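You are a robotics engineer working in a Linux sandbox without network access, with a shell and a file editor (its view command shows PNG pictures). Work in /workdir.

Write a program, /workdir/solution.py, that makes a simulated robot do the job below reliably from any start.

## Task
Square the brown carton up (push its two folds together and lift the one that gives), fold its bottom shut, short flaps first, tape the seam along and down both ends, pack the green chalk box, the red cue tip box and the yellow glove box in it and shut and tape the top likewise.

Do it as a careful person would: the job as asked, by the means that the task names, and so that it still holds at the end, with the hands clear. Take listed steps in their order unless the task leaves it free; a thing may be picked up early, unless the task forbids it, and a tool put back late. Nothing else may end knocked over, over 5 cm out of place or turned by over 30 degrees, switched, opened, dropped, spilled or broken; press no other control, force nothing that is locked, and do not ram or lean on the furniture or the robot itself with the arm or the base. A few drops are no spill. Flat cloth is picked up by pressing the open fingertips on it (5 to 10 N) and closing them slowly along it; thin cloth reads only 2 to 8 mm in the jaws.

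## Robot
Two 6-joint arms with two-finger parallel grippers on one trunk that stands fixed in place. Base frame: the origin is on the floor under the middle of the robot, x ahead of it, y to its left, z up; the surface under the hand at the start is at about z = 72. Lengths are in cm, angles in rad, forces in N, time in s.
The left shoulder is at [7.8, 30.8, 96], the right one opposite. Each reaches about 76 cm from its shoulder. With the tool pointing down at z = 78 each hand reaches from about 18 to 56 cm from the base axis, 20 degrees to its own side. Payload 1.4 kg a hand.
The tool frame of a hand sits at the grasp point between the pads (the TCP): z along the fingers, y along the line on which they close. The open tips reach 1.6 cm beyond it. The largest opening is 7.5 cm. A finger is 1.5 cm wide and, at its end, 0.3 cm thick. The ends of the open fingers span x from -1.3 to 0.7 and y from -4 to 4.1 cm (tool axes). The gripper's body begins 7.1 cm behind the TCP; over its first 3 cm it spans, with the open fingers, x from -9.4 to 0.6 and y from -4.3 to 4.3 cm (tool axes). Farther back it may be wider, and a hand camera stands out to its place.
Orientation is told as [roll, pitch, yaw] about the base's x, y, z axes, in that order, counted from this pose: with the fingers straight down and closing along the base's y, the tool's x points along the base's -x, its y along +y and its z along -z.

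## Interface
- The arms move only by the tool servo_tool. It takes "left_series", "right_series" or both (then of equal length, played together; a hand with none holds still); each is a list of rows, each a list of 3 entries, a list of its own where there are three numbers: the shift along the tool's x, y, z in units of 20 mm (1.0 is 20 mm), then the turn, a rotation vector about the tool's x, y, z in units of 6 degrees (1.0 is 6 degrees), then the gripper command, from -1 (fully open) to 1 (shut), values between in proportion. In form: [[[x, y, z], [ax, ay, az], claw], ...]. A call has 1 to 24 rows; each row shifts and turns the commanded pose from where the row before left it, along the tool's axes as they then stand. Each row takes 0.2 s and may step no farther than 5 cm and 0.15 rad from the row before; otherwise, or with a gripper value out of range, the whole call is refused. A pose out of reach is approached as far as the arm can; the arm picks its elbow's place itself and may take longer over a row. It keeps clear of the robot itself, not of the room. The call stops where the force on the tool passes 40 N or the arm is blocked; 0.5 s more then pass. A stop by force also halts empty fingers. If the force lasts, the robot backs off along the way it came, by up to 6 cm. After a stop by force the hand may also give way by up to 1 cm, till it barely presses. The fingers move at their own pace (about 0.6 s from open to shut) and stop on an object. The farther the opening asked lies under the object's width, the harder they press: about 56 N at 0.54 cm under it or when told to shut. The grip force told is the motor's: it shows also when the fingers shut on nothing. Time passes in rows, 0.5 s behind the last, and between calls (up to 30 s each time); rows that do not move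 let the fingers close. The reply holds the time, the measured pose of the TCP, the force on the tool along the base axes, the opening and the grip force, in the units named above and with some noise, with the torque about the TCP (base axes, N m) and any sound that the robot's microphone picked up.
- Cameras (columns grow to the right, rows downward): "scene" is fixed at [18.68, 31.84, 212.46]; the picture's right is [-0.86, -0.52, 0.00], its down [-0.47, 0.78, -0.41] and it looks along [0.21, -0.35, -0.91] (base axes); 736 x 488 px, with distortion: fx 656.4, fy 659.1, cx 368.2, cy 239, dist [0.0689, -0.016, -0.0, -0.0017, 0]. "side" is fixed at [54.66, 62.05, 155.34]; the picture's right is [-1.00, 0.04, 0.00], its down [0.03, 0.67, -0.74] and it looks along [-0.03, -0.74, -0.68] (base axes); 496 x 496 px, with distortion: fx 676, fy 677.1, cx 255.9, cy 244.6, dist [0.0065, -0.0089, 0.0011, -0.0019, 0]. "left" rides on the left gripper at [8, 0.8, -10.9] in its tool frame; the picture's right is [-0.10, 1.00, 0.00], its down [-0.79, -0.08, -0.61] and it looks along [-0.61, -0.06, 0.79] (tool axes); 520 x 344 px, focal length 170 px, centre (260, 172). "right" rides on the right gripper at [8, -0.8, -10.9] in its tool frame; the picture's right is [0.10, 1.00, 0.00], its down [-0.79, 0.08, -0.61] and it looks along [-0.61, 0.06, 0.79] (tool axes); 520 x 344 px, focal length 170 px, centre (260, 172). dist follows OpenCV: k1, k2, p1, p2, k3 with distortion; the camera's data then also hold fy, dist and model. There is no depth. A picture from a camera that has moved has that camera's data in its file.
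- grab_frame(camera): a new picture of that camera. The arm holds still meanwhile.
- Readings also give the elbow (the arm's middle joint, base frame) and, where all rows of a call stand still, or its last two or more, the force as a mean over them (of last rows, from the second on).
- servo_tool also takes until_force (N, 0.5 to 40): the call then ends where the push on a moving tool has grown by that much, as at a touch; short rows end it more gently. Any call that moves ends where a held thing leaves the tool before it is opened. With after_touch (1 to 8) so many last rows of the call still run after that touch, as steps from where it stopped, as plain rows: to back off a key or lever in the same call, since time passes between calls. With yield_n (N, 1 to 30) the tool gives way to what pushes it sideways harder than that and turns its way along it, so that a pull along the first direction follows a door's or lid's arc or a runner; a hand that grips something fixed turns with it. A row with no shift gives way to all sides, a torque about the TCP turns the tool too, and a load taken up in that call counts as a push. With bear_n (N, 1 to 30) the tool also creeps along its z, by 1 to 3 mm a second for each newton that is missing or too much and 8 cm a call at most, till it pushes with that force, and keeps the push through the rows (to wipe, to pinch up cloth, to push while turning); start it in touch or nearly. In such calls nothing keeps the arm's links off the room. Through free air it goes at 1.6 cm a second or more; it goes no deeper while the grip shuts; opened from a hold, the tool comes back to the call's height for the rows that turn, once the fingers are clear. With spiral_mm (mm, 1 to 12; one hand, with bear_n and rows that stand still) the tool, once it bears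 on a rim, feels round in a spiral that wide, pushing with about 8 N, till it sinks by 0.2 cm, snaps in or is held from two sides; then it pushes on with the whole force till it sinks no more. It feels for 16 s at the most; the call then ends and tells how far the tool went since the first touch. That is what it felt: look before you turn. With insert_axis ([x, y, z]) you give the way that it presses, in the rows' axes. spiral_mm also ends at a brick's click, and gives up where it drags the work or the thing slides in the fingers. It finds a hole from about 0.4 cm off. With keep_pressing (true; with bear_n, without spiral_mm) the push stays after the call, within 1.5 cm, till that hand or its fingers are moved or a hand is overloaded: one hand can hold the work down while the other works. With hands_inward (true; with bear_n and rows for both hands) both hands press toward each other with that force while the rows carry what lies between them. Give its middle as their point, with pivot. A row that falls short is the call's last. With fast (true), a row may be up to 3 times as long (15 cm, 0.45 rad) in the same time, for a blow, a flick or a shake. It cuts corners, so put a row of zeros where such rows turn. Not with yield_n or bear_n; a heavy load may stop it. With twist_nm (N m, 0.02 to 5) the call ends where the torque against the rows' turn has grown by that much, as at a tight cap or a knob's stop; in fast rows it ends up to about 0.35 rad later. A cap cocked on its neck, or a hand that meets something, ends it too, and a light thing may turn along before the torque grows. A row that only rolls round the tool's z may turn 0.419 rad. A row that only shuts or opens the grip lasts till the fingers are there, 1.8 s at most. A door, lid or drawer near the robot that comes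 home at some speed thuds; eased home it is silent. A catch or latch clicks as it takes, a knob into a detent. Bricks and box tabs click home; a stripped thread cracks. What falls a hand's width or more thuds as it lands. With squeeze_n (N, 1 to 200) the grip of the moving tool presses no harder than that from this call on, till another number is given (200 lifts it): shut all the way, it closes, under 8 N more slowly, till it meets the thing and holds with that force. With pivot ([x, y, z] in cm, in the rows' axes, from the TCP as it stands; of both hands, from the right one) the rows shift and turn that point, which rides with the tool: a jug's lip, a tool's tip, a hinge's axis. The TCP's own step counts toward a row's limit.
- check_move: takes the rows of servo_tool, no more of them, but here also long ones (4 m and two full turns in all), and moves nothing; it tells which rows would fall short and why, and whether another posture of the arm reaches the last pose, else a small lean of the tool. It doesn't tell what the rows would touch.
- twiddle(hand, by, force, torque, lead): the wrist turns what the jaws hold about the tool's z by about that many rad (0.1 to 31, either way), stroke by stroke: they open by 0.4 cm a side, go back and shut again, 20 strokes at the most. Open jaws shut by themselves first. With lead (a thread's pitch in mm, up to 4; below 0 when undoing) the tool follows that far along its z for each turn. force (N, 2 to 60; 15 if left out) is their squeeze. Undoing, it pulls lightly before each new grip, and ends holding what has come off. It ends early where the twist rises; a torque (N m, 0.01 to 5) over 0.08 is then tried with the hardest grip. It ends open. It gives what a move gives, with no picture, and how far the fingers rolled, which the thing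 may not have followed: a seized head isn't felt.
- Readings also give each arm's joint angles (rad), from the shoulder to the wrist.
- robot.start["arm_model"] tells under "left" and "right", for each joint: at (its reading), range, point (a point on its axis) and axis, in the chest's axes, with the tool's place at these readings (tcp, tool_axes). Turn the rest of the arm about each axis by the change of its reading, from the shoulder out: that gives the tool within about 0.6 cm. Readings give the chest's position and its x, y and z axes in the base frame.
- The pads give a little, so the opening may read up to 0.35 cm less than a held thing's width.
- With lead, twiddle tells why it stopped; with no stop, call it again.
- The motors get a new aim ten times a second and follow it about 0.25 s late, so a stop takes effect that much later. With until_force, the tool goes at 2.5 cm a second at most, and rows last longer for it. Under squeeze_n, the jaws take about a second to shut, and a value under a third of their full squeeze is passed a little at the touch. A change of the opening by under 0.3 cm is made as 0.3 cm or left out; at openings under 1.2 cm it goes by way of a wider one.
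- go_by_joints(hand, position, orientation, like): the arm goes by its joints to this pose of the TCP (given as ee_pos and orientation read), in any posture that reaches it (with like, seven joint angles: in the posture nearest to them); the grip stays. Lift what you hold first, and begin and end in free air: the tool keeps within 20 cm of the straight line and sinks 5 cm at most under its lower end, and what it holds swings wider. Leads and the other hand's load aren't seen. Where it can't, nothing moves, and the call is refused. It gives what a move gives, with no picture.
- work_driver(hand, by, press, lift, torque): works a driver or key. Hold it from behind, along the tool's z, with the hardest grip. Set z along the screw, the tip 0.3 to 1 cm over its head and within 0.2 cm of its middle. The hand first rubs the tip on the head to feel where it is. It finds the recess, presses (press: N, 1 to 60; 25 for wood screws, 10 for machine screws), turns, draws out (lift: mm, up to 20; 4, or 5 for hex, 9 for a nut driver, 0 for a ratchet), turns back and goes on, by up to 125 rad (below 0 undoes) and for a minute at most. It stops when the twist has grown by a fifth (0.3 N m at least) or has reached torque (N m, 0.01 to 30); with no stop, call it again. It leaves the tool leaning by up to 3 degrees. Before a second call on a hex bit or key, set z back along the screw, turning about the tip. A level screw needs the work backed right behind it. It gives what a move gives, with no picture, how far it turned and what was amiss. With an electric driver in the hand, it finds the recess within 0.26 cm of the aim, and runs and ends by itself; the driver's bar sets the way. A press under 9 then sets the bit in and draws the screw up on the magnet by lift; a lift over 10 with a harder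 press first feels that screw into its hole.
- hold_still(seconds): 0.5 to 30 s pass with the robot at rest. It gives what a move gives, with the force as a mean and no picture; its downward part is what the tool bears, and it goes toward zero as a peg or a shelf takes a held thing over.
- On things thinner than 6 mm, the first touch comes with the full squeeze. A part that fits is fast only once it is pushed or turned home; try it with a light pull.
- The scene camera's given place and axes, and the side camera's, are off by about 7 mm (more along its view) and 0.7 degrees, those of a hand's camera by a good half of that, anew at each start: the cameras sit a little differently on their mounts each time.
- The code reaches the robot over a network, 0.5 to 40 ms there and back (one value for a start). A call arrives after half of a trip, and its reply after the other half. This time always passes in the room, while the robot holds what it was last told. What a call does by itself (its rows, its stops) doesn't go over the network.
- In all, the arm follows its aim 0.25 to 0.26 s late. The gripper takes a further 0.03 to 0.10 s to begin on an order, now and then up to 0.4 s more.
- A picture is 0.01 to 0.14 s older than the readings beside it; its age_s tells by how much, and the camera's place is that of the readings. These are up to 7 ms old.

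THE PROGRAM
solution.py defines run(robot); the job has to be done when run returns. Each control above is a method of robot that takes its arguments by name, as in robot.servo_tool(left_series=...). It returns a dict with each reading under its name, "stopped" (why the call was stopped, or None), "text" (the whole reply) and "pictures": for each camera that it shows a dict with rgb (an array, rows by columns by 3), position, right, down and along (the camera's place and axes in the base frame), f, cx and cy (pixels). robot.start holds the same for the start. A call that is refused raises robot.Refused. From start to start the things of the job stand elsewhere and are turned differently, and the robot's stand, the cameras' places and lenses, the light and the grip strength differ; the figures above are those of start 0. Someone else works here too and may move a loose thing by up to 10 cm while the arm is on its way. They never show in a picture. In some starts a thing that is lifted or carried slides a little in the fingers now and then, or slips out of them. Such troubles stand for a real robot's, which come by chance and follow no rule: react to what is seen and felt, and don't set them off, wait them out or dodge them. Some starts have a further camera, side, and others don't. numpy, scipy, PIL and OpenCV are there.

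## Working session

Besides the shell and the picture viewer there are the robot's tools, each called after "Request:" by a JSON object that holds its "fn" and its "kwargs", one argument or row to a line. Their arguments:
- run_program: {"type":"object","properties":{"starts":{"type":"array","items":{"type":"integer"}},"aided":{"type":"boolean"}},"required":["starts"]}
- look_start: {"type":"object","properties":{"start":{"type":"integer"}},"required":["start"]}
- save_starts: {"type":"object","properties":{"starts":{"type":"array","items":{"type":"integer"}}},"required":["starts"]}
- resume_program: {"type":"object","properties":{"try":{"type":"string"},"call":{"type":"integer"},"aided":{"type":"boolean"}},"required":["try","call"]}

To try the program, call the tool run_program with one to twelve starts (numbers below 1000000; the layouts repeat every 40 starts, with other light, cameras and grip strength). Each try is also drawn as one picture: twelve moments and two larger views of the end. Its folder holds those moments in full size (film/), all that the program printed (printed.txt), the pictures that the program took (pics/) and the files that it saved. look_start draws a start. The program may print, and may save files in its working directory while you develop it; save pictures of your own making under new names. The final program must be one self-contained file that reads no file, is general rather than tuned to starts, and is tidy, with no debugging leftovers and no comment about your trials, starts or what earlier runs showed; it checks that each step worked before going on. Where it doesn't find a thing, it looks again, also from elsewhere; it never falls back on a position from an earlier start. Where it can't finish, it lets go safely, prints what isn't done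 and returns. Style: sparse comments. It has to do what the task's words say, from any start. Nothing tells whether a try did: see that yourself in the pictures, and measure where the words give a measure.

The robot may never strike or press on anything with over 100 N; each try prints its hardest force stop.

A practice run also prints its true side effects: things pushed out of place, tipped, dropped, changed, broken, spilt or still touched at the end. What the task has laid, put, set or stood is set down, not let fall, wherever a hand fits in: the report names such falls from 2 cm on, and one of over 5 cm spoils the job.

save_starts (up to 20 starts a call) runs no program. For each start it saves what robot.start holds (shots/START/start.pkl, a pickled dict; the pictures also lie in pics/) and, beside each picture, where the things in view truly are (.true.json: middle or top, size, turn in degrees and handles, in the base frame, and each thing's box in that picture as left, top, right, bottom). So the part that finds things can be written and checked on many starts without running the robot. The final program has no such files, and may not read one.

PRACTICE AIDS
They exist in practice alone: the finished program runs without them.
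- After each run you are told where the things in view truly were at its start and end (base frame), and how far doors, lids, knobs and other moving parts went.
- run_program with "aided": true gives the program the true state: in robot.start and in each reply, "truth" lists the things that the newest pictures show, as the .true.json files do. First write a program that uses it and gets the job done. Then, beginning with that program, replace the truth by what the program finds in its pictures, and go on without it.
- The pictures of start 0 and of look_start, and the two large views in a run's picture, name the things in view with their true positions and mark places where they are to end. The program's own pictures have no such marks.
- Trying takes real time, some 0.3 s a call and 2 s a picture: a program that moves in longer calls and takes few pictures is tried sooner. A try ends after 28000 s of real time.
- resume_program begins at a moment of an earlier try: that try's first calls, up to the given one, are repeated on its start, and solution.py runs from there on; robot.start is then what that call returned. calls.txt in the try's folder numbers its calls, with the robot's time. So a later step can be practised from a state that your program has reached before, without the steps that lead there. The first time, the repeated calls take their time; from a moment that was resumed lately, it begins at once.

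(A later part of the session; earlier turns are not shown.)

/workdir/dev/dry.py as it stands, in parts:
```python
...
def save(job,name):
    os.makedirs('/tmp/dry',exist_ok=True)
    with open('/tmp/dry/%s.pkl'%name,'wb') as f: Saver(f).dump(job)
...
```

```bash
cd /workdir && cat src/f_steps.py
```

```text
# ---------------------------------------------------------------- opening the carton

# A step as planned: the least room it leaves, where the hands begin, the action, and the room that a lone hand takes.
Plan = namedtuple('Plan', 'room ready act sweep cost', defaults=(NOTHING, 0))
FREE = Way(force=0 * Z)


def lone(options, ready, act):
    return Plan(options.room[0], ready, act, np.vstack([hulls[0] for hulls in options.hulls]), options.cost[0])


def better(plans):
    return max(plans, key=lambda plan: worth(plan.room) - plan.cost)


def dragging(carton, goal, blocks):
    """Both hands press on the flat carton and draw it toward a pose."""
    options, tracks = {}, {}
    poses, up = [carton.but(x) for x in [carton.x[:3]] + carton.toward(goal, 4)], 15 * np.sin(carton.x[3] * DEG) * Z
    for h, along in (('left', (-8, -3, 2)), ('right', (12, 17, 22))):
        R = tacky(cone(-Z, (15, 35, 55), 8))
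        i, s, t = combinations(range(len(R)), along, (-3.5, 3.5))
        spots = np.c_[s, t, np.interp(s, [-11, 4], [.8, 1.3])]
        tracks[h] = R[i], [tcp(place(pose.at, pose.axes, spots), R[i], -Z) for pose in poses]
        options[h] = rate(h, [Stage(P + 1.2 * Z, R[i], blocks, 0, -9 * Z) for P in tracks[h][1][::2]],
                          .03 * abs(s - 7.5 + 12 * -SIDE[h]) + R[i, 2, 2] + 1)
    *picks, spare = pair(options['left'], options['right'], [(k, k) for k in range(3)])
    tracks = {h: (tracks[h][0][i], np.array(tracks[h][1])[:, i]) for h, i in zip(HANDS, picks)}

    def act(arms):
        arms.move(step=1, **{h: Way(P[0] + Z) for h, (_, P) in tracks.items()})
        arms.move(step=.4, **{h: Way(P[0], force=-9 * Z) for h, (_, P) in tracks.items()})
        arms.move(step=.7, **{h: [Way(q, force=-9 * Z + 4.5 * (q - p) / max(norm(q - p), .5)) for p, q in zip(P, P[1:])]
                              for h, (_, P) in tracks.items()})
        arms.move(**{h: [Way(force=-6 * Z), Way(P[-1] + Z, force=0 * Z), Way(P[-1] + 4 * Z + up)] for h, (_, P) in tracks.items()})
        return poses[-1]

    return Plan(spare, {h: Way(P[0] + 3 * Z + up, R, 0) for h, (R, P) in tracks.items()}, act)


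def near_fold(carton, angle):
    e = carton.axes[:, 0]
    return carton.at + 11 * e + .4 * Z + 15 * tilted(e, Z, angle)


def strength(h, P, R, push):
    """How hard a hand can push before its joints lag too far."""
    return MOST_LEAD / norm(spring(h, chain(h, joints(h, P, R)[0]), push + 0 * P), axis=-1)


def shoved(carton):
    return carton.but(carton.x[:2] + 1.8 * carton.axes[:2, 0])


def squaring(flat, blocks, higher=0, squeeze=32):
    """The left fingertips shove the carton against the right ones, and these lift the fold that gives.

    That takes least force with the tips' leading edges just under the creases. So the tips stand on the table, leaning
    as far as puts those edges there, and the right ones then stay in the notch that opens at their fold."""
    carton, (e, t, _) = shoved(flat), flat.axes.T
    L = cone(-Z, (25, 35, 45, 55), 24)
    lead, low, vague = nose(L, e, .8)
    far = carton.at - 11 * e + low[:, None] * Z - lead
    bears = strength('left', far, L, e) + 5
    stop = rate('left', [Stage(far - 3.8 * e + Z, L, blocks), Stage(far - e + Z, L, blocks + carton.but(85, 3).blocks(), 0, 24 * e)],
                20 * np.maximum(abs(low - .29) - .04, 0) + 8 * vague + np.maximum(squeeze - bears, 0) / 3)
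    lean, side, roll = combinations((12, 18, 24, 30, 36), np.arange(-40, 41, 10), np.arange(0, 360, 15))
    R = {a: frame(tilted(tilted(-Z, -e, np.interp(a, [20, 60], [1, 0]) * (lean - 12) + 12), t, side), x=tilted(-t, -e, roll))
         for a in (2, 14, 20, 30, 40, 55, 70, 82)}
    lead, over, vague = nose(R[2], -e, 1.3)
    close, edge = carton.at + 26 * e + over[:, None] * Z - lead, apply(np.swapaxes(R[2], 1, 2), lead)
    P = {a: near_fold(carton, a) - .2 * Z * (a > 25) - apply(R[a], edge) for a in R}
    pushes = strength('right', P[14], R[14], -e)
    lift = rate('right', [Stage(close + .8 * Z, R[2], blocks), Stage(P[14], R[14], blocks, 0, -28 * e)]
                + [Stage(P[a], R[a], blocks) for a in (40, 82)],
                8 * vague + 10 * np.maximum(abs(over - .92 - higher) - .05, 0) + abs(side) / 100
                + np.maximum(squeeze - pushes, 0) / 3 + np.maximum(norm((close - BASE['right'])[:, :2], axis=1) - 33, 0) / 2)
    i, j, spare = pair(stop, lift, [(0, 0)] + [(1, k) for k in range(4)])
    first, folds = {'left': L[i], 'right': R[2][j]}, {'left': far[i], 'right': close[j]}
    feet, squeeze = {'left': far[i] - 3.8 * e, 'right': close[j]}, min(squeeze, bears[i], pushes[j])

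    def act(arms):
        def given():
            tips = [p + Q @ (first[h].T @ (carton.at + s * e - folds[h])) for h, s in (('left', -11), ('right', 26))
                    for p, Q in [arms.pose(h)]]
            return 37 - norm(tips[0] - tips[1])

        def press(up, left, right):
            arms.move(step=.5, left=Way(force=left * e - 6 * Z), right=Way(start + up * Z, force=-right * (e + .08 * Z)))

        def arc(*stations):
            pushes = [f * unit(carton.at - 11 * e - near_fold(carton, a)) for a, f in stations]
            arms.move(step=1, left=[Way(force=-.9 * (push @ e) * e - 5 * Z) for push in pushes],
                      right=[Way(P[a][j] + start - close[j], R[a][j], force=push) for (a, _), push in zip(stations, pushes)])

        arms.move(step=1, **{h: Way(p + 1.6 * Z) for h, p in feet.items()})
        arms.move(step=.3, **{h: Way(p + .1 * Z, force=-4 * Z) for h, p in feet.items()})
        error = {h: arms.pose(h)[0] - p for h, p in feet.items()}
        if max(abs(error[h][2]) for h in HANDS) > 1.2:
            raise Trouble('a fingertip has not come down on the table')
        shove = far[i] + error['left'] * Z + (error['right'] @ e) * e
        arms.move(step=.4, left=[Way(force=-2.5 * Z), Way(shove, force=4 * e - 2.5 * Z), Way(force=11 * e - 4.5 * Z)],
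                  right=[Way(), Way(), Way(force=-3 * e - 4 * Z)])
        start = arms.pose('right')[0] - .5 * e
        arms.move(left=Way(force=13 * e - 5 * Z), right=Way(start, force=-13 * e - 4 * Z))
        before = given()
        if before > 3.5:
            raise Trouble('a fingertip has slipped over its fold')
        press(1.5, 15, 17)
        press(3, 20, 24)
        more = [np.clip(37 - norm(arms.read[h + '_force']), 0, max(squeeze - 24, 0)) for h in HANDS]
        press(3, 20 + more[0], 24 + more[1])
        # A fold that lifts the fingertip by itself gets less push, or it would run off the tip.
        if arms.pose('right')[0][2] > arms.goal('right')[0][2] + .7:
            arc((20, 17), (30, 12), (40, 10))
        else:
            arms.wait(2.5)
            arc((20, 22), (30, 15), (40, 12))
        if not 1.4 < given() - before < 6:
            arms.move(step=1, left=[Way(), FREE], right=[Way(start + .5 * Z, first['right'], force=-10 * e), FREE])
            raise Trouble('the folds do not give')
        arc((55, 9), (70, 7), (82, 5))
        arms.wait(3)
        arc((70, 2), (55, 1), (40, 0))
        arms.move(left=Way(far[i] - 2.3 * e + 3 * Z, force=0 * Z), right=Way(P[30][j] + 3.5 * e, R[40][j]))
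        return carton.but(30, 3)

    cost = stop.cost[stop.index == i][0] + lift.cost[lift.index == j][0]
    corners = np.array([near_fold(carton, a) - 12.55 * t for a in range(25, 70, 4)])
    return Plan(min(spare, max(2.2 - .6 * cost, -1), 2 * distance(corners, [PLATE]).min() - 1), {h: Way(feet[h] + 4 * Z, first[h], 0) for h in HANDS}, act)


def on_end_wall(carton, R, angle, gap):
    """The TCP for a finger that leans on the near end wall, or on the fold above it while the wall overhangs."""
    e = carton.axes[:, 0]
    finger = np.maximum(angle, np.arctan2(-R[..., 2, 2], -R[..., 2] @ e) / DEG)
    return tcp(near_fold(carton, angle) - 1.8 * tilted(e, Z, finger) + gap * tilted(-Z, e, finger), R)


def overfolding(carton, blocks):
    """The left hand pins a flap while the right one pushes the walls past square, so that they stay square."""
    (e, t, _), rest = carton.axes.T, min(carton.x[3], 80)
    L, off = near(frame(t - Z, x=e), 32)
    i, along = combinations(range(len(L)), (-2, 1, 4))
    L, pins = L[i], tcp(carton.at + along[:, None] * e - 11.2 * t + .4 * Z, L[i], -Z)
    walls = blocks + carton.but(rest, 3).blocks()
    pin = rate('left', [Stage(pins + 1.2 * Z - 5 * L[..., 2], L, walls),
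                        Stage(pins + 1.2 * Z, L, walls + carton.but(137, 3).blocks(), 0, -10 * Z)], off[i] + abs(along - 1) / 15)
    lean, side, roll = combinations((9, 20, 30), np.arange(-30, 31, 10), (-15, 0, 15, 30, 45))
    R = frame(tilted(tilted(-Z, -e, lean), t, side), x=tilted(-t, -e, roll))
    push = rate('right', [Stage(on_end_wall(carton, R, a, gap), R, blocks + carton.but(a, 3).blocks())
                          for a, gap in ((rest, 3), (90, 2), (112, 2), (135, 2))], lean / 60 + abs(side) / 50 + abs(roll) / 90)
    i, j, spare = pair(pin, push, [(0, 0)] + [(1, k) for k in range(4)])
    L, pin, R = L[i], pins[i], R[j]

    def arc(angles, force):
        return [Way(on_end_wall(carton, R, a, .5), force=force * tilted(Z, -e, max(a, 90))) for a in angles]

    def act(arms):
        arms.move(step=1.2, left=Way(pin + Z), right=Way(on_end_wall(carton, R, rest, 1)))
        arms.move(step=.4, left=Way(pin, force=-10 * Z))
        arms.move(step=1.2, right=arc(np.linspace(rest + 5, 135, 12), 3))
        arms.wait(6)
        arms.move(step=1.5, right=arc(range(125, 74, -10), 0) + [Way(on_end_wall(carton, R, 75, 3) + 2 * Z)])
        arms.move(left=[Way(pin + Z, force=0 * Z), Way(pin + Z - 5 * L[:, 2])])
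        return carton.but(87, 3)

    return Plan(spare, {'left': Way(pin + Z - 5 * L[:, 2], L, 0), 'right': Way(on_end_wall(carton, R, rest, 3), R, 0)}, act)


def carry(arms, h, ways):
    """Pinch a flap at the first way, take it through the others and let go."""
    arms.move(step=1.5, **{h: ways[0]})
    arms.grip(h, 0, 25)
    if arms.width(h) > 1.5:
        raise Trouble('the fingers have not closed on the flap')
    arms.move(step=1, swing=.06, **{h: ways[1:-2]})
    with suppress(Trouble):
        arms.move(step=.5, swing=.05, **{h: ways[-2:]})
    arms.grip(h, 3.5)
    arms.withdraw(h)


def standing_up(carton, goal, blocks, safe):
    """One hand takes an end flap, tips the carton up, bottom uppermost, and drags it square toward the goal.

    With the fingers' linkage uppermost the hand has to lean far, or that would run into the flap above."""
    (e, t, _), plans = carton.axes.T, []
    corners = SIGNS[:, 1:] * [11.4, 12.55, 7.7] @ carton.axes.T
    edges = np.vstack([(corners + corners[np.arange(8) ^ k]) / 2 for k in (0, 1, 2, 4)])
    for h in HANDS:
        g, whole = SIDE[h], wrap(goal[2] - carton.x[2], 180)
        yaws = np.unique(np.r_[whole * np.linspace(0, 1, 6), (whole - 180 * np.sign(whole)) * np.linspace(0, 1, 6)])
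        k, yaw, share, aside = combinations(range(5), yaws, (1, .5, 0), (0, -4, 4))
        lean, flip = vec(30, 45, 60, 60, 68)[k], vec(1, 1, 1, -1, -1)[k]
        R = frame(tilted(-Z, t, lean), y=flip[:, None] * e)
        pinch = g * 11 * e + 7 / np.tan(carton.x[3] * DEG) * e - 9.6 * t - .7 * Z
        end = carton.at + share[:, None] * (vec(*goal[:2], TABLE) - carton.at) + aside[:, None] * t
        drag = g * np.cross(heading(carton.x[2] + yaw), Z)

        def pose(angle, at, up):
            Q = turn(Z, yaw * np.clip((angle - 40) / 50, 0, 1)) @ turn(-e, angle)
            return at + (12.55 * np.sin(angle * DEG) + 7.7 * np.cos(angle * DEG) + up) * Z, Q

        poses = [pose(a, carton.at + (end - 4 * drag - carton.at) * a / 90, max(a - 78, 0) / 8) for a in range(0, 91, 10)]
        poses += [pose(90, end - 4 * drag, 0), pose(90, end + 2 * drag, 0)]
        P, Rs = [m + Q @ pinch for m, Q in poses], [Q @ R for _, Q in poses]
        swept = np.concatenate([place(m, Q, edges) for m, Q in poses[2::2] + poses[-1:]], 1)
        cost = (norm(end[:, :2] - goal[:2], axis=1) / 2 + abs(wrap(yaw - whole, 180)) / 8 + vec(.5, 0, .5, 2, 1.5)[k]
                + 15 * intrusion(swept, blocks[1:] + [PLATE]) + 30 * np.maximum(-safe(swept[:, -len(edges):]), 0))
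        options = rate(h, [Stage(P[0] - 7 * R[..., 2], R, blocks + carton.blocks(), 5)]
                       + [Stage(P[n], Rs[n], blocks) for n in (0, 3, *range(5, 12))], cost, 1)
        i = options.index[0]
        ways = [Way(p[i], Q[i]) for p, Q in zip(P, Rs)]

        def act(arms, h=h, ways=ways, x=(*end[i, :2], goal[2] + wrap(yaw[i] - whole, 180))):
            carry(arms, h, ways)
            return carton.tipped().but(x)

        plans.append(lone(options, {h: Way(ways[0].p - 7 * R[i, :, 2], R[i], 5)}, act))
    return better(plans)


def shifting(carton, goal, blocks, safe):
    """One hand takes a standing flap and drags the carton toward the goal, at last in the way that squares it."""
    plans, whole, goal = [], wrap(goal[2] - carton.x[2], 180), vec(*goal[:2], TABLE)
    flaps = [k for k in range(4) if abs(carton.x[4 + k]) < 25]
    squares = 0 if carton.upright or carton.x[4:6].min() > 30 else -1 if carton.x[3] > 5 else 1
    for h in HANDS:
        for k in flaps:
            d = carton.side(k)[0]
            lean, flip, share, turned = combinations(np.arange(-60, 61, 15), (1, -1), (1, .6, .3, 0), np.linspace(0, 1, 5))
            R = frame(tilted(-Z, np.cross(d, Z), lean), y=flip[:, None] * d)
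            pinch = tcp(carton.on_flap(k, carton.x[4 + k], 4.5, .1)[0], R) - carton.at
            end, yaw = carton.at + share[:, None] * (goal - carton.at), whole * turned
            drag = turn(Z, yaw) @ np.cross(d, Z) * squares * (1.5 if k < 2 else -1)
            poses = [(carton.at + (end - 4 * drag - carton.at) * u, turn(Z, yaw * u)) for u in np.linspace(0, 1, 5)]
            poses += [(end + u * drag, turn(Z, yaw)) for u in (0, 1.5)]
            P, Rs = [m + apply(Q, pinch) for m, Q in poses], [Q @ R for _, Q in poses]
            passed = [np.c_[m[:, :2], carton.x[2] + bearing(Q[..., 0])] for m, Q in poses[1:]]
            cost = (norm(end - goal, axis=1) / 2 + abs(yaw - whole) / 8 + abs(lean) / 60 + 2 * abs(squares) * (k < 2)
                    + 15 * carton.meeting(passed, blocks[1:] + [UNDER_PLATE]) + 30 * np.maximum(-safe(carton.outline(passed[-1])), 0))
            options = rate(h, [Stage(P[0] - back * R[..., 2], R, blocks + carton.blocks(), 4.5) for back in (5, 0)]
                           + [Stage(P[n], Rs[n], blocks) for n in (2, 4, 6)], cost, 1)
            i = options.index[0]
            ways = [Way(p[i], Q[i]) for p, Q in zip(P, Rs)]

            def act(arms, h=h, ways=ways, x=(*end[i, :2], carton.x[2] + yaw[i])):
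                carry(arms, h, ways)
                return carton.but(x)

            plans.append(lone(options, {h: Way(ways[0].p - 5 * R[i, :, 2], R[i], 4.5)}, act))
    if not plans:
        raise Trouble('no flap stands up to drag the carton by')
    return better(plans)


# ---------------------------------------------------------------- folding and taping

def bend(arms, h, carton, k, at, first=0, backed=True):
< truncated lines 263-510 >
... origin=Way(P, R, 5))
        arms.move(step=1, right=Way(P + 9 * Z))

    return lone(options, {'right': Way(P + 7 * Z, R, 6.5)}, act)


def press_and_drag(arms, h, p, shift, force=7):
    arms.move(step=1, **{h: Way(p + .8 * Z)})
    arms.move(step=.4, **{h: Way(p, force=-3 * Z)})
    if arms.pose(h)[0][2] < p[2] - 1.3:
        raise Trouble('the fingertip has missed what it was to press on')
    arms.move(step=.9, **{h: [Way(force=-force * Z), Way(force=force * (.45 * unit(shift) - Z)), Way(p + shift)]})
    arms.move(**{h: [Way(force=-5 * Z), Way(p + shift + .7 * Z, force=0 * Z), Way(p + shift + 3 * Z)]})


def astray(gun, poses, goal, blocks):
    """The cost of a way on which the gun meets things or does not come to the goal."""
    return (norm(gun.middle(poses[-1]) - gun.middle(goal), axis=1) / 2 + ((poses[-1][:, 2] - goal[2]) / 20) ** 2
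            + 20 * gun.meeting(poses, blocks[1:], .5))


def nudging(gun, goal, blocks):
    """Two fingertips press on the roll and drag the gun toward a pose."""
    way, out, lean, share, turned = combinations(np.arange(0, 360, 22.5), (0, 3.3, -3.3), (-28, -14, 0, 14, 28),
                                                 (1, .85, .7, .5, .25), (1, .6, .2))
    R = frame(tilted(-Z, heading(way), lean), x=heading(way))
    press = tcp(out[:, None] * heading(way) + 5.4 * Z, R, -Z)
    poses = [gun.x + u * np.c_[share, share, turned] * (goal - gun.x) for u in np.linspace(0, 1, 5)]
    Q = [turn(Z, x[:, 2] - gun.x[2]) for x in poses]
    P, R = [x * [1, 1, 0] + TABLE * Z + apply(q, press) for x, q in zip(poses, Q)], [q @ R for q in Q]
    options = rate('right', [Stage(P[0] + 3 * Z, R[0], blocks + gun.blocks(), 6)]
                   + [Stage(P[k], R[k], blocks, 6, -8 * Z) for k in (0, 2, 4)],
                   astray(gun, poses, goal, blocks) + abs(out) / 3 + abs(lean) / 40, 1)
    ways = [Way(p[options.index[0]], r[options.index[0]]) for p, r in zip(P, R)]

    def act(arms):
        arms.move(step=1, right=Way(ways[0].p + Z))
        arms.move(step=.4, right=ways[0]._replace(force=-8 * Z))
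        arms.move(step=.8, swing=.06, right=[b._replace(force=-8 * Z + 3 * (b.p - a.p) / max(norm(b.p - a.p), 1))
                                             for a, b in zip(ways, ways[1:])])
        arms.move(right=[Way(force=-5 * Z), Way(ways[-1].p + Z, force=0 * Z), Way(ways[-1].p + 3 * Z)])
        return gun.but(poses[-1][options.index[0]])

    return lone(options, {'right': Way(ways[0].p + 3 * Z, ways[0].R, 6)}, act)


def trailing(gun, spots, shift):
    """Where spots of the gun are, and the poses to which it comes when a fingertip takes them along."""
    start, arm = gun.at + spots @ gun.axes.T, (spots - BALANCE) @ gun.axes.T * [1, 1, 0]
    yaw = gun.x[2] + np.cross(arm, shift)[:, 2] / ((arm * arm).sum(1) + 49) / DEG
    return start, np.c_[(start + shift - apply(spin(2, yaw * DEG), spots))[:, :2], yaw]


def hauling(gun, goal, blocks):
    """Where two have no room, one fingertip presses on the roller or the roll's rim; the gun trails it and turns as it must."""
    spots, R = np.vstack([ROLLER + 2.6 * Z, 4.2 * heading(np.arange(0, 360, 45)) + 5.4 * Z]), tacky(cone(-Z, (0, 20, 35, 50), 12))
    k, way, far = combinations(range(len(spots)), np.arange(0, 360, 22.5), (3, 5, 8))
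    shift = far[:, None] * heading(way)
    start, poses = trailing(gun, spots[k], shift)
    under = np.maximum(3 - (abs(poses[:, :2] - PLATE[0, :2]) - PLATE[1:3].sum(0)[:2]).max(1), 0) * (goal[0] > gun.x[0] + 4)
    cost = astray(gun, [poses], goal, blocks) + 2 * under + 4
    rows = np.arange(len(k)).reshape(len(spots), -1)
    j, i = combinations(np.take_along_axis(rows, cost[rows].argsort(1)[:, :6], 1).ravel(), range(len(R)))
    R, P, shift, poses = R[i], tcp(start[j], R[i], -Z), shift[j], poses[j]
    options = rate('right', [Stage(P + 2.5 * Z, R, blocks), Stage(P + Z, R, blocks + gun.blocks(), 0, -8 * Z),
                             Stage(P + shift, R, blocks, 0, -8 * Z), Stage(P + shift + 2.5 * Z, R, blocks)], cost[j] + 2 * R[:, 2, 2], 1)
    i = options.index[0]

    def act(arms):
        press_and_drag(arms, 'right', P[i], shift[i])
        return gun.but(poses[i])

    return lone(options, {'right': Way(P[i] + 2.5 * Z, R[i], 0)}, act)


def shoving(gun, goal, blocks):
    """A leaning fingertip pushes the roll by its side, and can so follow it to the plate's edge."""
    side, slant, far = combinations(np.r_[50:171:15, 225:286:15], (-20, 0, 20), (2, 3, 4.5, 6, 8))
    way, R = -heading(gun.x[2] + side + slant), cone(-Z, (20, 35, 50, 65), 12)
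    start, poses = trailing(gun, 5.45 * heading(side) + 2.7 * Z, far[:, None] * way)
    cost = astray(gun, [poses], goal, blocks) + abs(slant) / 60 + 2.5
    j, i = combinations(cost.argsort()[:30], range(len(R)))
    R, way, P = R[i], way[j], tcp(start[j], R[i], way[j])
    ready, end = P - 2.5 * way + Z, P + far[j, None] * way
    options = rate('right', [Stage(P - way, R, blocks + gun.blocks()), Stage(ready, R, blocks), Stage(end, R, blocks)], cost[j], 1)
    i = options.index[0]

    def act(arms):
        arms.move(step=.6, right=[Way(P[i] - way[i]), Way(P[i], force=3 * way[i]), Way(end[i]), Way(ready[i], force=0 * Z)])
        return gun.but(poses[j[i]])

    return lone(options, {'right': Way(ready[i], R[i], 0)}, act)


def on_axle(carton, blocks, path, result):
    """Two fingertips hold the carton by its long walls, like an axle, and take it through stations.

    These are a pose on the table, the axle's place along and above that, the carton's tilt, and the push downward."""
    long, high = (11.4, 9.1) if isinstance(carton, Standing) else (9.1, 11.4)
    body, options, found = block(vec(-path[0][1], 0, high - path[0][2]), long * X, 7.8 * Y, high * Z), {}, {}

    def axle(x, along, height, tilt, _, share=1):
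        return vec(*x[:2], TABLE + height) + along * heading(x[2]), spin(2, x[2] * DEG) @ spin(1, -share * tilt * DEG)

    def hand(h, R, follow, station, gap, force):
        (p, Q), out = axle(*station, follow), SIDE[h] * heading(station[0][2] + 90)
        return Way(tcp(p + (7.8 + gap) * out, Q @ R, -out), Q @ R, 0, -force * out - station[4] * Z)

    for h in HANDS:
        aside, flip, lean, roll, follow = combinations((36, 44, 50, 56, 62), (1, -1), (-20, -10, 0, 10), range(0, 360, 15), (-.4, 0, .3))
        R = turn(Y, roll) @ frame(-SIDE[h] * Y, x=Z) @ spin(1, lean * DEG) @ spin(0, flip * aside * DEG)
        stages = [Stage(way.p, way.R, blocks + [body @ Q.T + np.outer((1, 0, 0, 0), p)], 0, way.force)
                  for gap, force, stations in ((1, 9, path), (3, 0, (path[0], path[-1]))) for station in stations
                  for way, (p, Q) in [(hand(h, R, follow, station, gap, force), axle(*station))]]
        cost = np.interp(aside, [36, 44, 50, 62], [2.5, .4, 0, .3]) + abs(lean + 8) / 30 + abs(follow) - follow / 2
        options[h], found[h] = rate(h, stages, cost, 100), (R, follow, aside)
    *picks, spare = pair(options['left'], options['right'], [(k, k) for k in range(len(path))])
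    found = {h: [column[i] for column in found[h]] for h, i in zip(HANDS, picks)}
    squeeze = np.interp(min(aside for *_, aside in found.values()), [36, 44, 50], [12, 8.5, 7.5])

    def at(station, force, gap=0):
        return {h: hand(h, R, follow, station, gap, force) for h, (R, follow, _) in found.items()}

    def act(arms):
        arms.move(step=1, **at(path[0], 0, .5))
        for station in path:
            arms.move(step=.7, rows=3, **at(station, squeeze))
            if sum(SIDE[h] * (arms.goal(h)[0] - arms.pose(h)[0]) @ heading(station[0][2] + 90) for h in HANDS) > 2.2:
                raise Trouble('the carton has slipped from the fingertips')
        arms.move(step=.7, **at(path[-1], 0, 3))
        return result

    return Plan(spare, at(path[0], 0, 3), act)


SWING = (5, 12.3, 0, 0), (6, 17.5, 20, 0), (7, 21.8, 60, 0), (6.5, 21.5, 90, 0), (5.5, 16.6, 90, 0)
TOPPLE = ((-4.6, 16, 0, 0), (-4.6, 16, 0, 2), (-12, 16.1, 26, 2), (-17, 14.4, 44, 1), (-20.3, 11.8, 60, 0), (-21.5, 7.5, 79, 0),
          (-13, 6.3, 84, 0), (-13, 4.3, 90, 0))


def rolling(carton, blocks):
    """From its flaps the carton is lifted and swings onto an end wall; from there it is tipped over that wall's edge."""
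    path = SWING if isinstance(carton, Standing) else TOPPLE
    return on_axle(carton, blocks, [(carton.x, *station) for station in path], carton.tipped())


def hoisting(carton, goal, blocks):
    """The carton hangs from the axle, just clear of the table, and is carried to the goal."""
    along, height = (0, 15) if isinstance(carton, Standing) else (-2.4, 17)
    ups = (carton.x, 0), (carton.x, 2.2), *((x, 2.2) for x in carton.toward(goal, 2)), (goal, -.3)
    return on_axle(carton, blocks, [(x, along, height + up, 0, 0) for x, up in ups], carton.but(goal))


# ---------------------------------------------------------------- the boxes

def sliding(box, goal, blocks):
    """A fingertip presses on a box and drags it; behind its middle, unless the box is on edge and is to tip over."""
    shift, plans = vec(*goal[:2], TABLE) - box.at, []
    pull, R = unit(shift), tacky(cone(-Z, (0, 20, 35, 45, 55, 65), 24))
    R, ahead = R[R[:, 2, 1] > -.65], (.5 if box.on_edge else -1.3) * np.clip(2 * pull @ box.axes[:, 1], -1, 1)
    P, cost = tcp(box.at + box.height * Z + ahead * box.axes[:, 1], R, -Z), 2 * R[:, 2, 2] + 2 + (R[:, 2, 2] > -.6)
    for h in HANDS:
        options = rate(h, [Stage(P + 2.5 * Z, R, blocks), Stage(P + Z, R, blocks + box.blocks(), 0, -7 * Z)]
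                       + [Stage(P + u * shift, R, blocks, 0, -7 * Z + 3 * pull) for u in (.5, 1)], cost, 1)
        i = options.index[0]

        def act(arms, h=h, p=P[i]):
            press_and_drag(arms, h, p, shift, box.pressure)
            return box.but(goal[:2])

        plans.append(lone(options, {h: Way(P[i] + 2.5 * Z, R[i], 0)}, act))
    return better(plans)


def grasps(box, flip, lean, offset):
    """Poses of a hand that takes a box by its long sides."""
    along = flip[:, None] * box.axes[:, 0]
    return box.at + (box.height - .2) * Z + offset[:, None] * along, frame(tilted(-Z, along, lean), x=along)


def picking(options, h, box, p, R, then):
    """The plan for picking a box up; its action tells the hand and what is to follow."""
    def act(arms):
        arms.move(step=1.2, **{h: Way(p)})
        arms.grip(h, 0, 15)
        if abs(arms.width(h) - box.size[1] + .2) > 1:
            raise Trouble(f'the fingers have not closed on the {box.name}')
        spine = (box.at + box.height / 2 * Z - p + np.outer((-1, 0, 1), box.axes[:, 0]) * (box.size[0] / 2 - 2)) @ R
        arms.load[h] = Load(1.5, spine[1], np.c_[spine, [3.1] * 3], box, Way(p, R, 7.5))
        arms.move(step=1.5, **{h: Way(p + 6 * Z)})
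        return h, *then

    return lone(options, {h: Way(p + 5 * Z, R, 7.5)}, act)


def lifting(box, goal, blocks):
    """A hand takes a box up so that it can set it down at the goal."""
    flip, turned, lean, offset = combinations((1, -1), (0, 180), np.arange(-40, 41, 10), (-2, 0, 2))
    (grasp, G), Q, plans = grasps(box, flip, lean, offset), turn(Z, goal[2] + turned - box.x[2]), []
    P, R = vec(*goal[:2], TABLE) + apply(Q, grasp - box.at), Q @ G
    for h in HANDS:
        options = rate(h, [Stage(p + up * Z, r, blocks, 7.5) for p, r in ((grasp, G), (P, R)) for up in (0, 7)],
                       abs(lean) / 30 + abs(offset) / 8, 1)
        i = options.index[0]
        plans.append(picking(options, h, box, grasp[i], G[i], [Way(P[i], R[i], 7.5)]))
    return better(plans)


# How far from the middle line and how high each box is to lie: two side by side, and the third across them.
SLOTS = {'green': (3.1, .8), 'red': (-3.1, .8), 'yellow': (0, 3.8)}


def funnel(B, along, top):
    """How far to shift sets of balls to keep them midway between two walls, and farthest from their top edges."""
    over, out = B[..., 2] - top, (B[..., :3] * along[:, None]).sum(-1)
    reach = B[..., 3] + 1.5 * np.exp(-(over / 2.5) ** 2) - np.maximum(over - B[..., 3], 0) ** 2 / 2
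    return -((out + reach).max(-1) + (out - reach).min(-1)) / 2


def packing(carton, box, blocks):
    """A hand takes a box up so that it can lower it into the carton; with its camera it is nearly as long as that."""
    u, v, (aside, floor), plans = carton.side(0)[0], carton.side(2)[0], SLOTS[box.paint], []
    choices = (np.arange(-50, 26, 5), (-2.5, -1.2, 0, 1.2, 2.5)) if aside else (np.arange(-2, 11, 2), (2.9, 3.5))
    flip, way, lean, offset = combinations((1, -1), (1, -1), *choices)
    b, down = way[:, None] * (u if aside else v), tilted(-Z, np.sign(aside) * v, 10 if aside else 0)
    (grasp, G), R = grasps(box, flip, lean, offset), frame(tilted(down, b, lean), x=b)
    centre = apply(np.swapaxes(G, 1, 2), box.at + box.height / 2 * Z - grasp)
    rise = np.linspace(0, 19 - floor, 10)[:, None, None] * down / down[2] + 0 * b
    path = aside * v + (floor + box.height / 2 + (.9 if aside else .5)) * Z + rise
    ends = np.stack([end * (box.size[0] / 2 - 1) * b for end in (1, -1)], 1)
    B = np.concatenate([skin(Stage(path - apply(R, centre), R, None), box.size[1]), np.insert(path[:, :, None] + ends, 3, 1, -1)], 2)
    path = carton.at + path + (funnel(B, b, carton.top + 6.8)[..., None] if aside else .3) * b
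    P, sheets = path - apply(R, centre), carton.blocks()[:8]
    cost = (abs(lean) / 40 + abs(offset) / 8 + abs((path[0] - carton.at) @ u) / 4
            + 30 * np.maximum((2 if aside else 1.4) - distance(path[:-1, :, None] + ends, sheets).min((0, 2)), 0))
    walls = blocks + sheets + [block(m + up - unit(up), along, unit(up), 5.5 * thick) for m, along, up, thick in sheets[4:]]
    for h in HANDS:
        options = rate(h, [Stage(grasp + up * Z, G, walls, 7.5) for up in (5, 0)]
                       + [Stage(p, R, walls, box.size[1]) for p in P], cost, 1)
        i = options.index[0]
        plans.append(picking(options, h, box, grasp[i], G[i], [[Way(p[i], R[i]) for p in P[::-1]]]))
    return better(plans)


def lowering(carton, planned, box, h, ways):
    """The held box goes in along ways that were made for the carton as planned."""
    Q = carton.axes @ planned.axes.T
    ways = [Way(carton.at + Q @ (way.p - planned.at), Q @ way.R) for way in ways]

    def act(arms):
        try:
            for part, step in (ways[1:4], 1.2), (ways[4:6], .9), (ways[6:8], .9), (ways[8:], .7):
                arms.move(step=step, **{h: part})
                if arms.width(h) < 2.3 or (arms.pose(h)[0] - part[-1].p)[2] > 2:
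                    raise Trouble(f'the {box.name} does not go in')
        except Trouble:
            arms.move(step=1.2, **{h: [way for way in ways[:0:-1] if way.p[2] > arms.pose(h)[0][2]] + ways[:1]})
            raise
        box.floor, arms.load[h] = SLOTS[box.paint][1], EMPTY
        arms.grip(h, arms.width(h) + .9)
        arms.move(step=1.5, **{h: ways[-2::-1]})

    return Plan(1.5 - planned.gap(carton.x), {h: ways[0]}, act)
```

```bash
cd /workdir && ls runs/120_start192/pics | tail -7; python3 -c "
from PIL import Image
import glob
fs=['runs/120_start192/pics/678_scene.png','runs/120_start192/pics/679_left.png','runs/120_start192/pics/680_right.png']
ims=[Image.open(f).convert('RGB') for f in fs]
print([i.size for i in ims])
W=Image.new('RGB',(1560,1000))
W.paste(ims[0].resize((int(ims[0].width*1.25),int(ims[0].height*1.25))),(0,0))
W.paste(ims[1].resize((int(ims[1].width*1.2),int(ims[1].height*1.2))),(930,0))
W.paste(ims[2].resize((int(ims[2].width*1.2),int(ims[2].height*1.2))),(930,480))
W.save('v/a.jpg',quality=90)
"
```

```text
678_scene.json
678_scene.png
679_left.json
679_left.png
680_right.json
680_right.png
[(736, 488), (520, 344), (520, 344)]
```

View /workdir/v/a.jpg

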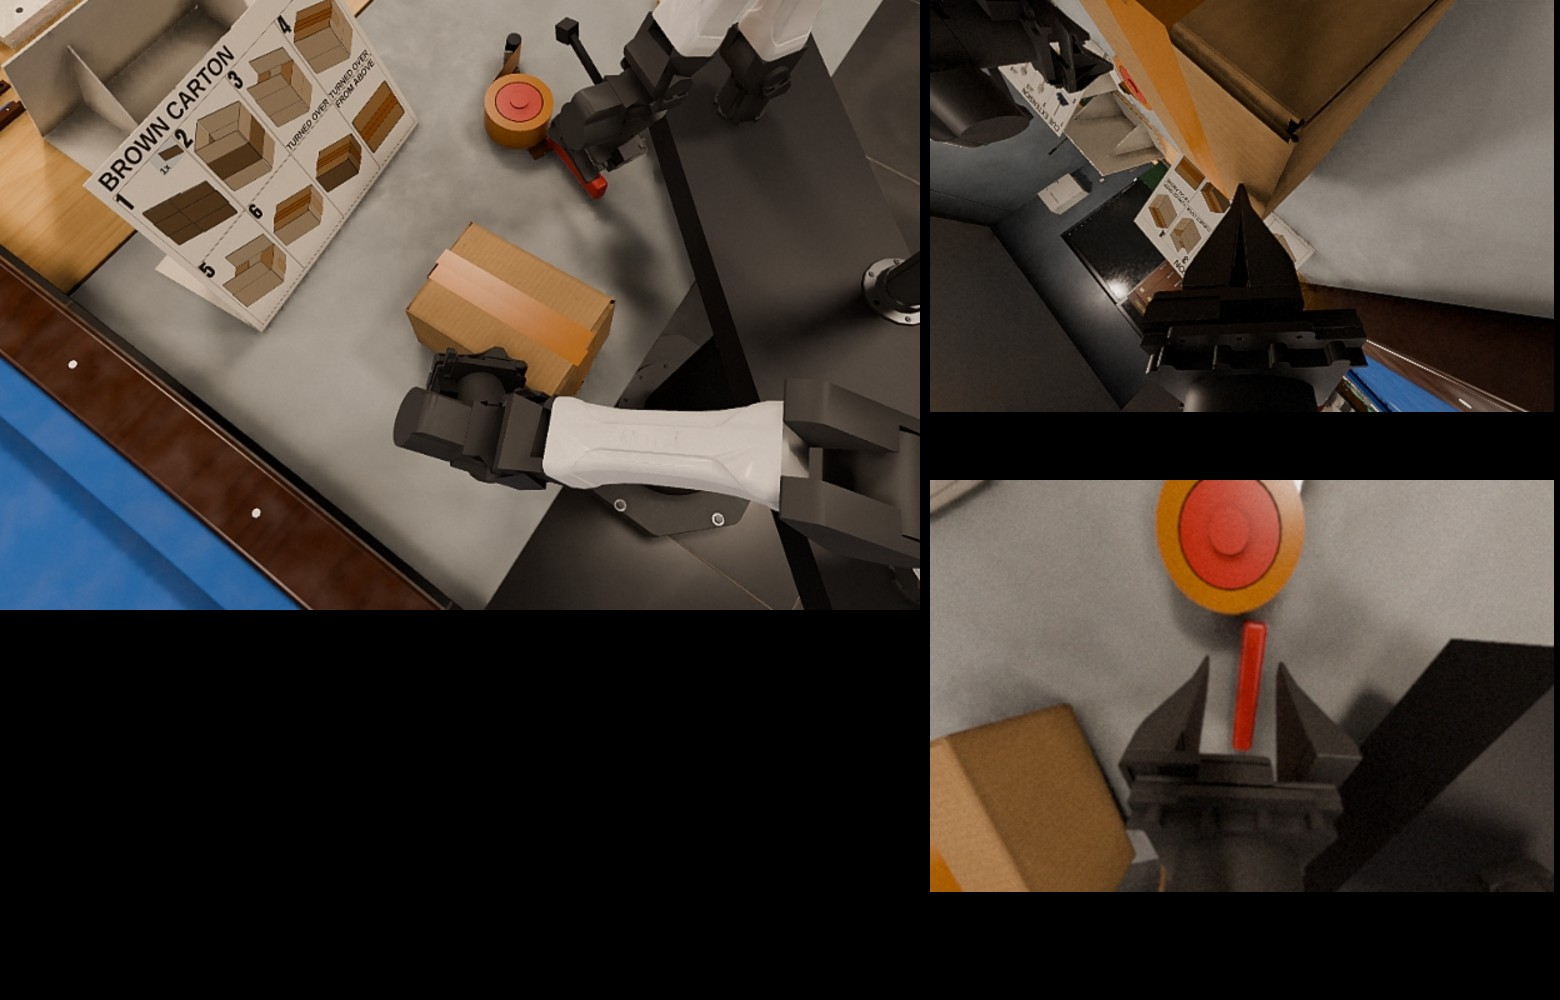

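```bash
cd /workdir && sed -n 261,512p src/f_steps.py
```

```text
def bend(arms, h, carton, k, at, first=0, backed=True):
    """Push a flap in along its arc, as hard as its crease asks for; the other hand bears against that."""
    d, force = carton.side(k)[0], 4
    for angle in np.linspace(first, 90, 2 + int(85 - first) // 15)[1:]:
        way, face, along = at(angle), tilted(d, Z, angle), tilted(Z, -d, angle)
        push = -face if way.force is None else way.force
        for _ in range(4):
            arms.move(step=.7, **{h: way._replace(force=force * push), OTHER[h]: Way(force=-force * backed * (push @ d) * d)})
            off, before = arms.pose(h)[0] - arms.goal(h)[0], force
            behind = 5.5 * np.arctan2(-off @ push, 5.5 + off @ along)
            force = np.clip(force + .8 * behind / arms.give(h, unit(push)) / (push @ push), 1, 12)
            if behind < .8 or force < before + 1:
                break
        if behind > (1 if angle > 70 else 1.8) or norm(off) > 3.5:
            raise Trouble('a flap does not go down')
        carton.x[4 + k] = max(carton.x[4 + k], angle - 45)


def spreading(carton, blocks):
    """The fingertips bend both long flaps outward a little, since one that leans in bars the short flaps' way."""
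    R, options, found = cone(-Z, (0, 15, 30, 45)), {}, {}
    i, along = combinations(range(len(R)), (-6, 0, 6))
    R, walls = R[i], blocks + carton.blocks()
    for h, k in zip(HANDS, (2, 3)):
        d = carton.side(k)[0]
        P = tcp(carton.on_flap(k, 0, 5.3, -.3)[0] + along[:, None] * carton.side(0)[0], R, d)
        stages = [Stage(P - 1.8 * d + up * Z, R, walls) for up in (5, 0)] + [Stage(P + 2 * d, R, blocks)]
        options[h], found[h] = rate(h, stages, R[:, 2, 2] + 1 + abs(along) / 20), (P, d)
    *picks, spare = pair(options['left'], options['right'], [(0, 0), (1, 1)])

    def at(out, up=0, force=0):
        return {h: Way(P[i] + out * d + up * Z, R[i], 0, force * d) for (h, (P, d)), i in zip(found.items(), picks)}

    def act(arms):
        for station in (-1.8,), (0,), (2, 0, 3), (2, 0, 3), (-1.8,), (-1.8, 5):
            arms.move(step=.8, rows=5, **at(*station))

    return Plan(spare, at(-1.8, 5), act)


def over_end(carton, k, R, aside, angle, opening=7.5, gap=.2):
    """The TCP for the inner finger to push short flap k; past 90 degrees the jaws straddle the end wall."""
    d, crease = carton.side(k)
    y = R[..., 1] * np.sign(R[..., 1] @ d)[..., None]
    aside = np.cross(d, Z) * np.asarray(aside)[..., None]
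    if angle > 90:
        return tcp(crease + (.4 + gap) * d - 3.5 * Z + aside - y * opening / 2 + y * Z * opening, R)
    point = carton.on_flap(k, angle, np.interp(angle, [0, 90], [6, 5.3]), gap + .4)[0]
    return tcp(point + aside + y * (opening / 2 + .3 * np.cos(angle * DEG)), R)


def folding_shorts(carton, blocks):
    """Each hand folds a short flap in, and then both clamp them far past flat, so that they stay down.

    The right hand steadies the carton for the first flap, and that flap, held between the walls, keeps it square."""
    options, found, end = {}, {}, {'left': 0, 'right': 1}
    walls, steady = blocks + carton.blocks()[6:8], carton.x[5] < 12
    for h, k in end.items():
        d = carton.side(k)[0]
        side, lean, flip, aside = combinations(np.arange(-40, 41, 5), (0, 8, 16), (1, -1), range(-3, 4))
        square = turn(d, side) @ frame(-Z, y=flip[:, None] * d)
        R = turn(np.cross(Z, d), lean) @ square
        pinch = tcp(carton.on_flap(k, 0, 4.5, .2)[0], square)
        stages = [Stage(over_end(carton, k, R, aside, *at), R, walls, 7.5)
                  for at in ((0, 7.5, 2.5), (45, 7.5, 1), (90, 7.5, .5), (150, 2.6, 0))]
        if h == 'right':
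            stages += [Stage(pinch - back * square[..., 2], square, walls, 4) for back in (0, 5)]
        options[h], found[h] = rate(h, stages, (lean + 12 * abs(aside)) / 50 + abs(side) / 80), (R, aside, square, pinch)
    *picks, spare = pair(options['left'], options['right'], [(0, 5), (2, 4), (3, 4), (3, 0), (3, 2), (3, 3), (2, 2)])
    found = {h: [column[i] for column in found[h]] for h, i in zip(HANDS, picks)}
    square, pinch = found['right'][2:]

    def at(h, angle, opening=7.5, gap=.2, up=0):
        R, aside = found[h][:2]
        return Way(over_end(carton, end[h], R, aside, angle, opening, gap) + up * Z, R, opening)

    def push(arms, h, backed):
        arms.move(step=1.2, **{h: at(h, 0, gap=.8)})
        bend(arms, h, carton, end[h], partial(at, h), 0, backed)
        arms.move(step=.6, **{h: [at(h, 110, 7.5, 1.8, 1.5)._replace(force=-5 * Z), at(h, 110, 6.2, .2, 1.2)]})
        if (arms.pose(h)[0] - arms.goal(h)[0])[2] > 1.5:
            raise Trouble('the fingers do not get over an end wall')

    def act(arms):
        if steady:
            arms.move(step=1.2, right=Way(pinch))
            arms.grip('right', 0, 30)
        push(arms, 'left', steady)
        if steady:
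            arms.grip('right', 4)
            wait = at('right', 0, gap=2.5)
            arms.move(right=[Way(pinch - 5 * square[:, 2]), wait._replace(p=wait.p - 3 * wait.R[:, 2]), wait])
        push(arms, 'right', True)
        arms.move(step=.6, **{h: at(h, 125, 5.6, .2)._replace(force=-3 * Z) for h in HANDS})
        arms.move(rows=6, **{h: at(h, 150, 2.6, 0)._replace(force=0 * Z) for h in HANDS})
        arms.wait(6)
        arms.move(rows=4, **{h: at(h, 125, 6, 1) for h in HANDS})
        arms.move(step=1, **{h: [at(h, 90), at(h, 90, up=4)] for h in HANDS})
        return carton.but([92, 92], 4)

    return Plan(spare, {'left': at('left', 0, gap=2.5), 'right': Way(pinch - 5 * square[:, 2], square, 4) if steady
                        else at('right', 0, gap=2.5)}, act)


def folding_long(carton, k, blocks):
    """One hand folds a long flap down and holds it there; the other one backs the opposite wall.

    The finger leans over the flap's edge and so bears down on it, since a level push would tip the carton."""
    h, (d, _), rest = HANDS[k - 2], carton.side(k), np.clip(carton.x[4 + k], -20, 60)
    R, S = cone(-Z, (0, 10, 20, 30, 40, 50)), cone(-Z, (15, 30, 45, 60, 75))
    wall = carton.side(k ^ 1)[1] - .4 * d - 1.5 * Z

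    def at(R, back, angle, gap=.2):
        R = turn(np.cross(Z, d), back * np.clip((angle - 15) / 75, 0, 1)) @ R
        (point, face), along = carton.on_flap(k, angle, 5.3, gap), tilted(Z, -d, angle)
        less, out, more = (jut(R, face, along, span)[..., None] for span in (1, 2.2, 2.8))
        return Way(tcp(point + out * face, R), R, 0, -face - (more - less) / 1.8 * along)

    i, back = combinations(range(len(R)), (0, 20, 40))
    R, slope = R[i], -at(R, 0, 0).force[i, 2]
    push = rate(h, [Stage(*at(R, back, a, gap)[:2], blocks + carton.but(a, 4 + k).blocks())
                    for a, gap in ((rest, 3.5), (rest, 1.2), (60, 1.2), (90, 1.2))],
                R[:, 2, 2] + 1 + back / 80 + 10 * np.maximum(abs(slope - .85) - .25, 0))
    backs = rate(OTHER[h], [Stage(tcp(wall - gap * d, S, d), S, blocks + carton.blocks()) for gap in (3.5, 1)], (S[:, 2, 2] + 1) / 2)
    i, j, spare = pair(push, backs, [(0, 0), (1, 1), (2, 1), (3, 1)])
    hand, S = partial(at, R[i], back[i]), S[j]
    stop = tcp(wall, S, d)

    def act(arms):
        arms.move(step=1.2, **{h: Way(hand(rest, .8).p), OTHER[h]: Way(stop)})
        carton.x[4 + k] = max(rest, 20)
        try:
            bend(arms, h, carton, k, hand, rest)
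        except Trouble:
            if carton.x[4 + (k ^ 1)] < 30:
                carton.x[4:6] = 75
            raise
        arms.wait(6)
        arms.move(step=1, **{h: [hand(a, gap)._replace(force=0 * Z) for a, gap in ((75, .2), (60, .2), (45, .2), (30, .2), (25, 2.5))]})
        arms.move(**{OTHER[h]: Way(stop - 3 * d)})
        return carton.but(50, 4 + k)

    return Plan(spare, {h: hand(rest, 3.5), OTHER[h]: Way(stop - 3.5 * d, S, 0)}, act)


# In the gun's axes: its weight's centre, balls round it, and the pose of the hand that holds it.
BALANCE = vec(-2.5, -1.2, 2)
GUN_BALLS = vec([10.4, -5.9, 2.9, 3.1], [6.2, -2.8, 2.9, 4], [-17.7, -2.6, 2.9, 2], [-12.7, -2.6, 2.9, 2],
                *(np.r_[2.9 * Z + 2.9 * heading(a), 3.6] for a in range(0, 360, 60)))
HOLD = vec(-9, -2.6, 2.3), frame(tilted(-Z, X, 20), x=X)
GUN_LOAD = Load(4.6, (BALANCE - HOLD[0]) @ HOLD[1], np.c_[(GUN_BALLS[:, :3] - HOLD[0]) @ HOLD[1], GUN_BALLS[:, 3]])


def taping(carton, blocks, slip=None):
    """The left hand holds the flaps down while the gun goes up the far end, along the seam and down the near end.

    slip tells how far the roller is from its place in the hand. The action tells whether it has sounded like one strip."""
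    u, v, top = carton.side(0)[0], carton.side(2)[0], carton.at + carton.top * Z
    shut = blocks + carton.but([90] * 4, 4).blocks()

    def gun(along, up, pitch, forward=0, down=0, roller=ROLLER, aside=0):
        point, axes = top + along * u + aside * v + up * Z, frame(-v, x=tilted(-u, -Z, pitch))
        return Way(point + axes @ (HOLD[0] - roller), axes @ HOLD[1], None, forward * u - down * Z, point)

    path = ((-15, 1, 84), (-14.5, -3.3, 84), (-12.5, 1.6, 84), (-5, 1.6, 78), (0, 1.6, 68), (4, 1.6, 60), (9, 1.6, 50),
            (13, 1, 46), (12.6, -3, 46), (12.6, -3, 64), (15.5, -3, 64), (16.5, 7, 64))
    right = rate('right', [Stage(*gun(*at)[:2], blocks + [PLATE], 2, 0 * Z, GUN_LOAD.balls) for at in path])
    twist, lean, flip = combinations(np.arange(-40, 41, 10), np.arange(-50, 51, 10), (1, -1))
    across = heading(bearing(v) + twist)
    A, B = frame(tilted(-Z, np.cross(across, Z), lean), y=flip[:, None] * across), tacky(cone(-Z, (25, 35, 45, 55)))
    a, b = tcp(top + 7 * u, A, -Z), tcp(top + 2 * u + 5.5 * v, B, -Z)
    beside = rate('left', [Stage(b + 3 * Z, B, shut), Stage(b + 1.2 * Z, B, shut, 0, -20 * Z)], B[:, 2, 2] + 1, 200)
    j, _, second = pair(beside, right, [(0, 3), (0, len(path) - 1)] + [(1, k) for k in range(3, len(path))])
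    B, b, swing = B[j], b[j], rotvec(np.swapaxes(A, 1, 2) @ B[j])
    both = rate('left', [Stage(a + 6.5 * Z, A, shut, 6), Stage(a + 1.2 * Z, A, shut, 6, -16 * Z)]
                + [Stage(a + k * (b - a) + 3 * Z, A @ turn(swing, k / DEG), shut) for k in (.25, .5, .75)],
                abs(twist) / 50 + abs(lean) / 80 + (abs(A[:, 2, 0]) > .55) + norm(swing, axis=1) / 4, 150)
    i, _, first = pair(both, right, [(0, 0), (0, 3), (2, 3), (3, 3), (4, 3)] + [(1, k) for k in range(4)])
    A, a, slant = A[i], a[i], np.cos(twist[i] * DEG)
    wide = np.clip((17.3 - 15 * np.sin(carton.x[6:].min() * DEG)) / slant, 5, 7.5)

    def act(arms):
        roller, steer, sounds = ROLLER + slip(), 0, []

        def roll(*places):
            nonlocal steer
            arms.move(step=.6, right=[gun(*at, roller=roller, aside=steer) for at in places])
            p, R = arms.pose('right')
            along, aside, up = np.array([u, v, Z]) @ (p + R @ HOLD[1].T @ (roller - HOLD[0]) - top)
            steer = np.clip(steer - .6 * aside, -1.2, 1.2)
            return along, up

        def seam(*stations):
            for along in stations:
                roll((along, level, np.interp(along, [-11, -5, 9, 11], [82, 78, 50, 46]), 1, 7 if along < 10 else 5))
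            listen()

        def listen():
            sounds.append(arms.heard)
            arms.heard = ''

        arms.move(step=.7, left=[Way(a + 2 * Z), Way(a, None, 5 / slant, -4 * Z), Way(force=-16 * Z)])
        if arms.pose('left')[0][2] > a[2] + 1.5:
            raise Trouble('the long flaps do not go down')
        roll((-14.5, -3.3, 84))
        listen()
        wall = roll((-12.6, -3.3, 84), (-12.6, -3.3, 84, 4.5), (-12.6, -.6, 84, 4.5))[0]
        for height in np.arange(0, 3.7, .4):
            along, up = roll((-12.6, height, 84, 3))
            if along > wall + 1.1:
                break
        level = roll((along + .5, up, 82, 0, 4), (along + .5, up, 82, 0, 7))[1]
        if level < -.3:
            raise Trouble('the roller has not come up onto the carton')
        level = np.clip(level, .8, 2.2)
        listen()
        seam(-7.5, -5)
        arms.move(left=[Way(a + 3 * Z + v, force=0 * Z), Way(b + 2.5 * Z, B, 0)])
        arms.move(step=.6, left=[Way(b, force=-3 * Z), Way(force=-20 * Z)])
        seam(-2.5, 0, 2.2)
        seam(4.4, 6.7, 9, 11)
        roll((12.4, level, 46, 0, 3), (13.2, level - .6, 46, 0, 1))
        roll((13, level - 2, 46, 0, 1), (12.6, level - 2.2, 46, -4.5), (12.6, level - 4.6, 46, -4.5, 1))
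        listen()
        roll(*((12.7, level - 4.6, pitch, -4.5, 1) for pitch in (52, 58, 64)))
        carton.x[6:] = 90
        roll((15.5, level - 4.6, 64))
        with suppress(Trouble):
            arms.move(left=Way(b + 3 * Z, force=0 * Z))
            arms.move(step=1.5, right=gun(16.5, 7, 64, roller=roller))
        return 'snap' in arms.heard and all('rip' in heard and 'snap' not in heard for heard in sounds[1:])

    return Plan(min(first, second), {'left': Way(a + 7 * Z, A, wide), 'right': gun(*path[0])}, act)


def taking(gun, blocks):
    R, P = gun.axes @ HOLD[1], gun.at + gun.axes @ HOLD[0]
    options = rate('right', [Stage(P + 7 * Z, R, blocks, 6.5), Stage(P + .6 * Z, R, blocks, 6.5), Stage(P, R, blocks[1:], 6.5),
                             Stage(P + 9 * Z, R, blocks + [PLATE], 2, 0 * Z, GUN_LOAD.balls)])

    def act(arms):
        arms.move(step=1.5, right=Way(P + 1.5 * Z))
        arms.move(step=.5, right=Way(P))
        if arms.pose('right')[0][2] > P[2] + 1.3:
            raise Trouble('a finger has come down on the gun')
        arms.grip('right', 0)
        if not 1.2 < arms.width('right') < 2.6:
            raise Trouble('the fingers have not closed on the handle')
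        arms.load['right'] = GUN_LOAD._replace(thing=gun, origin=Way(P, R, 5))
        arms.move(step=1, right=Way(P + 9 * Z))
```

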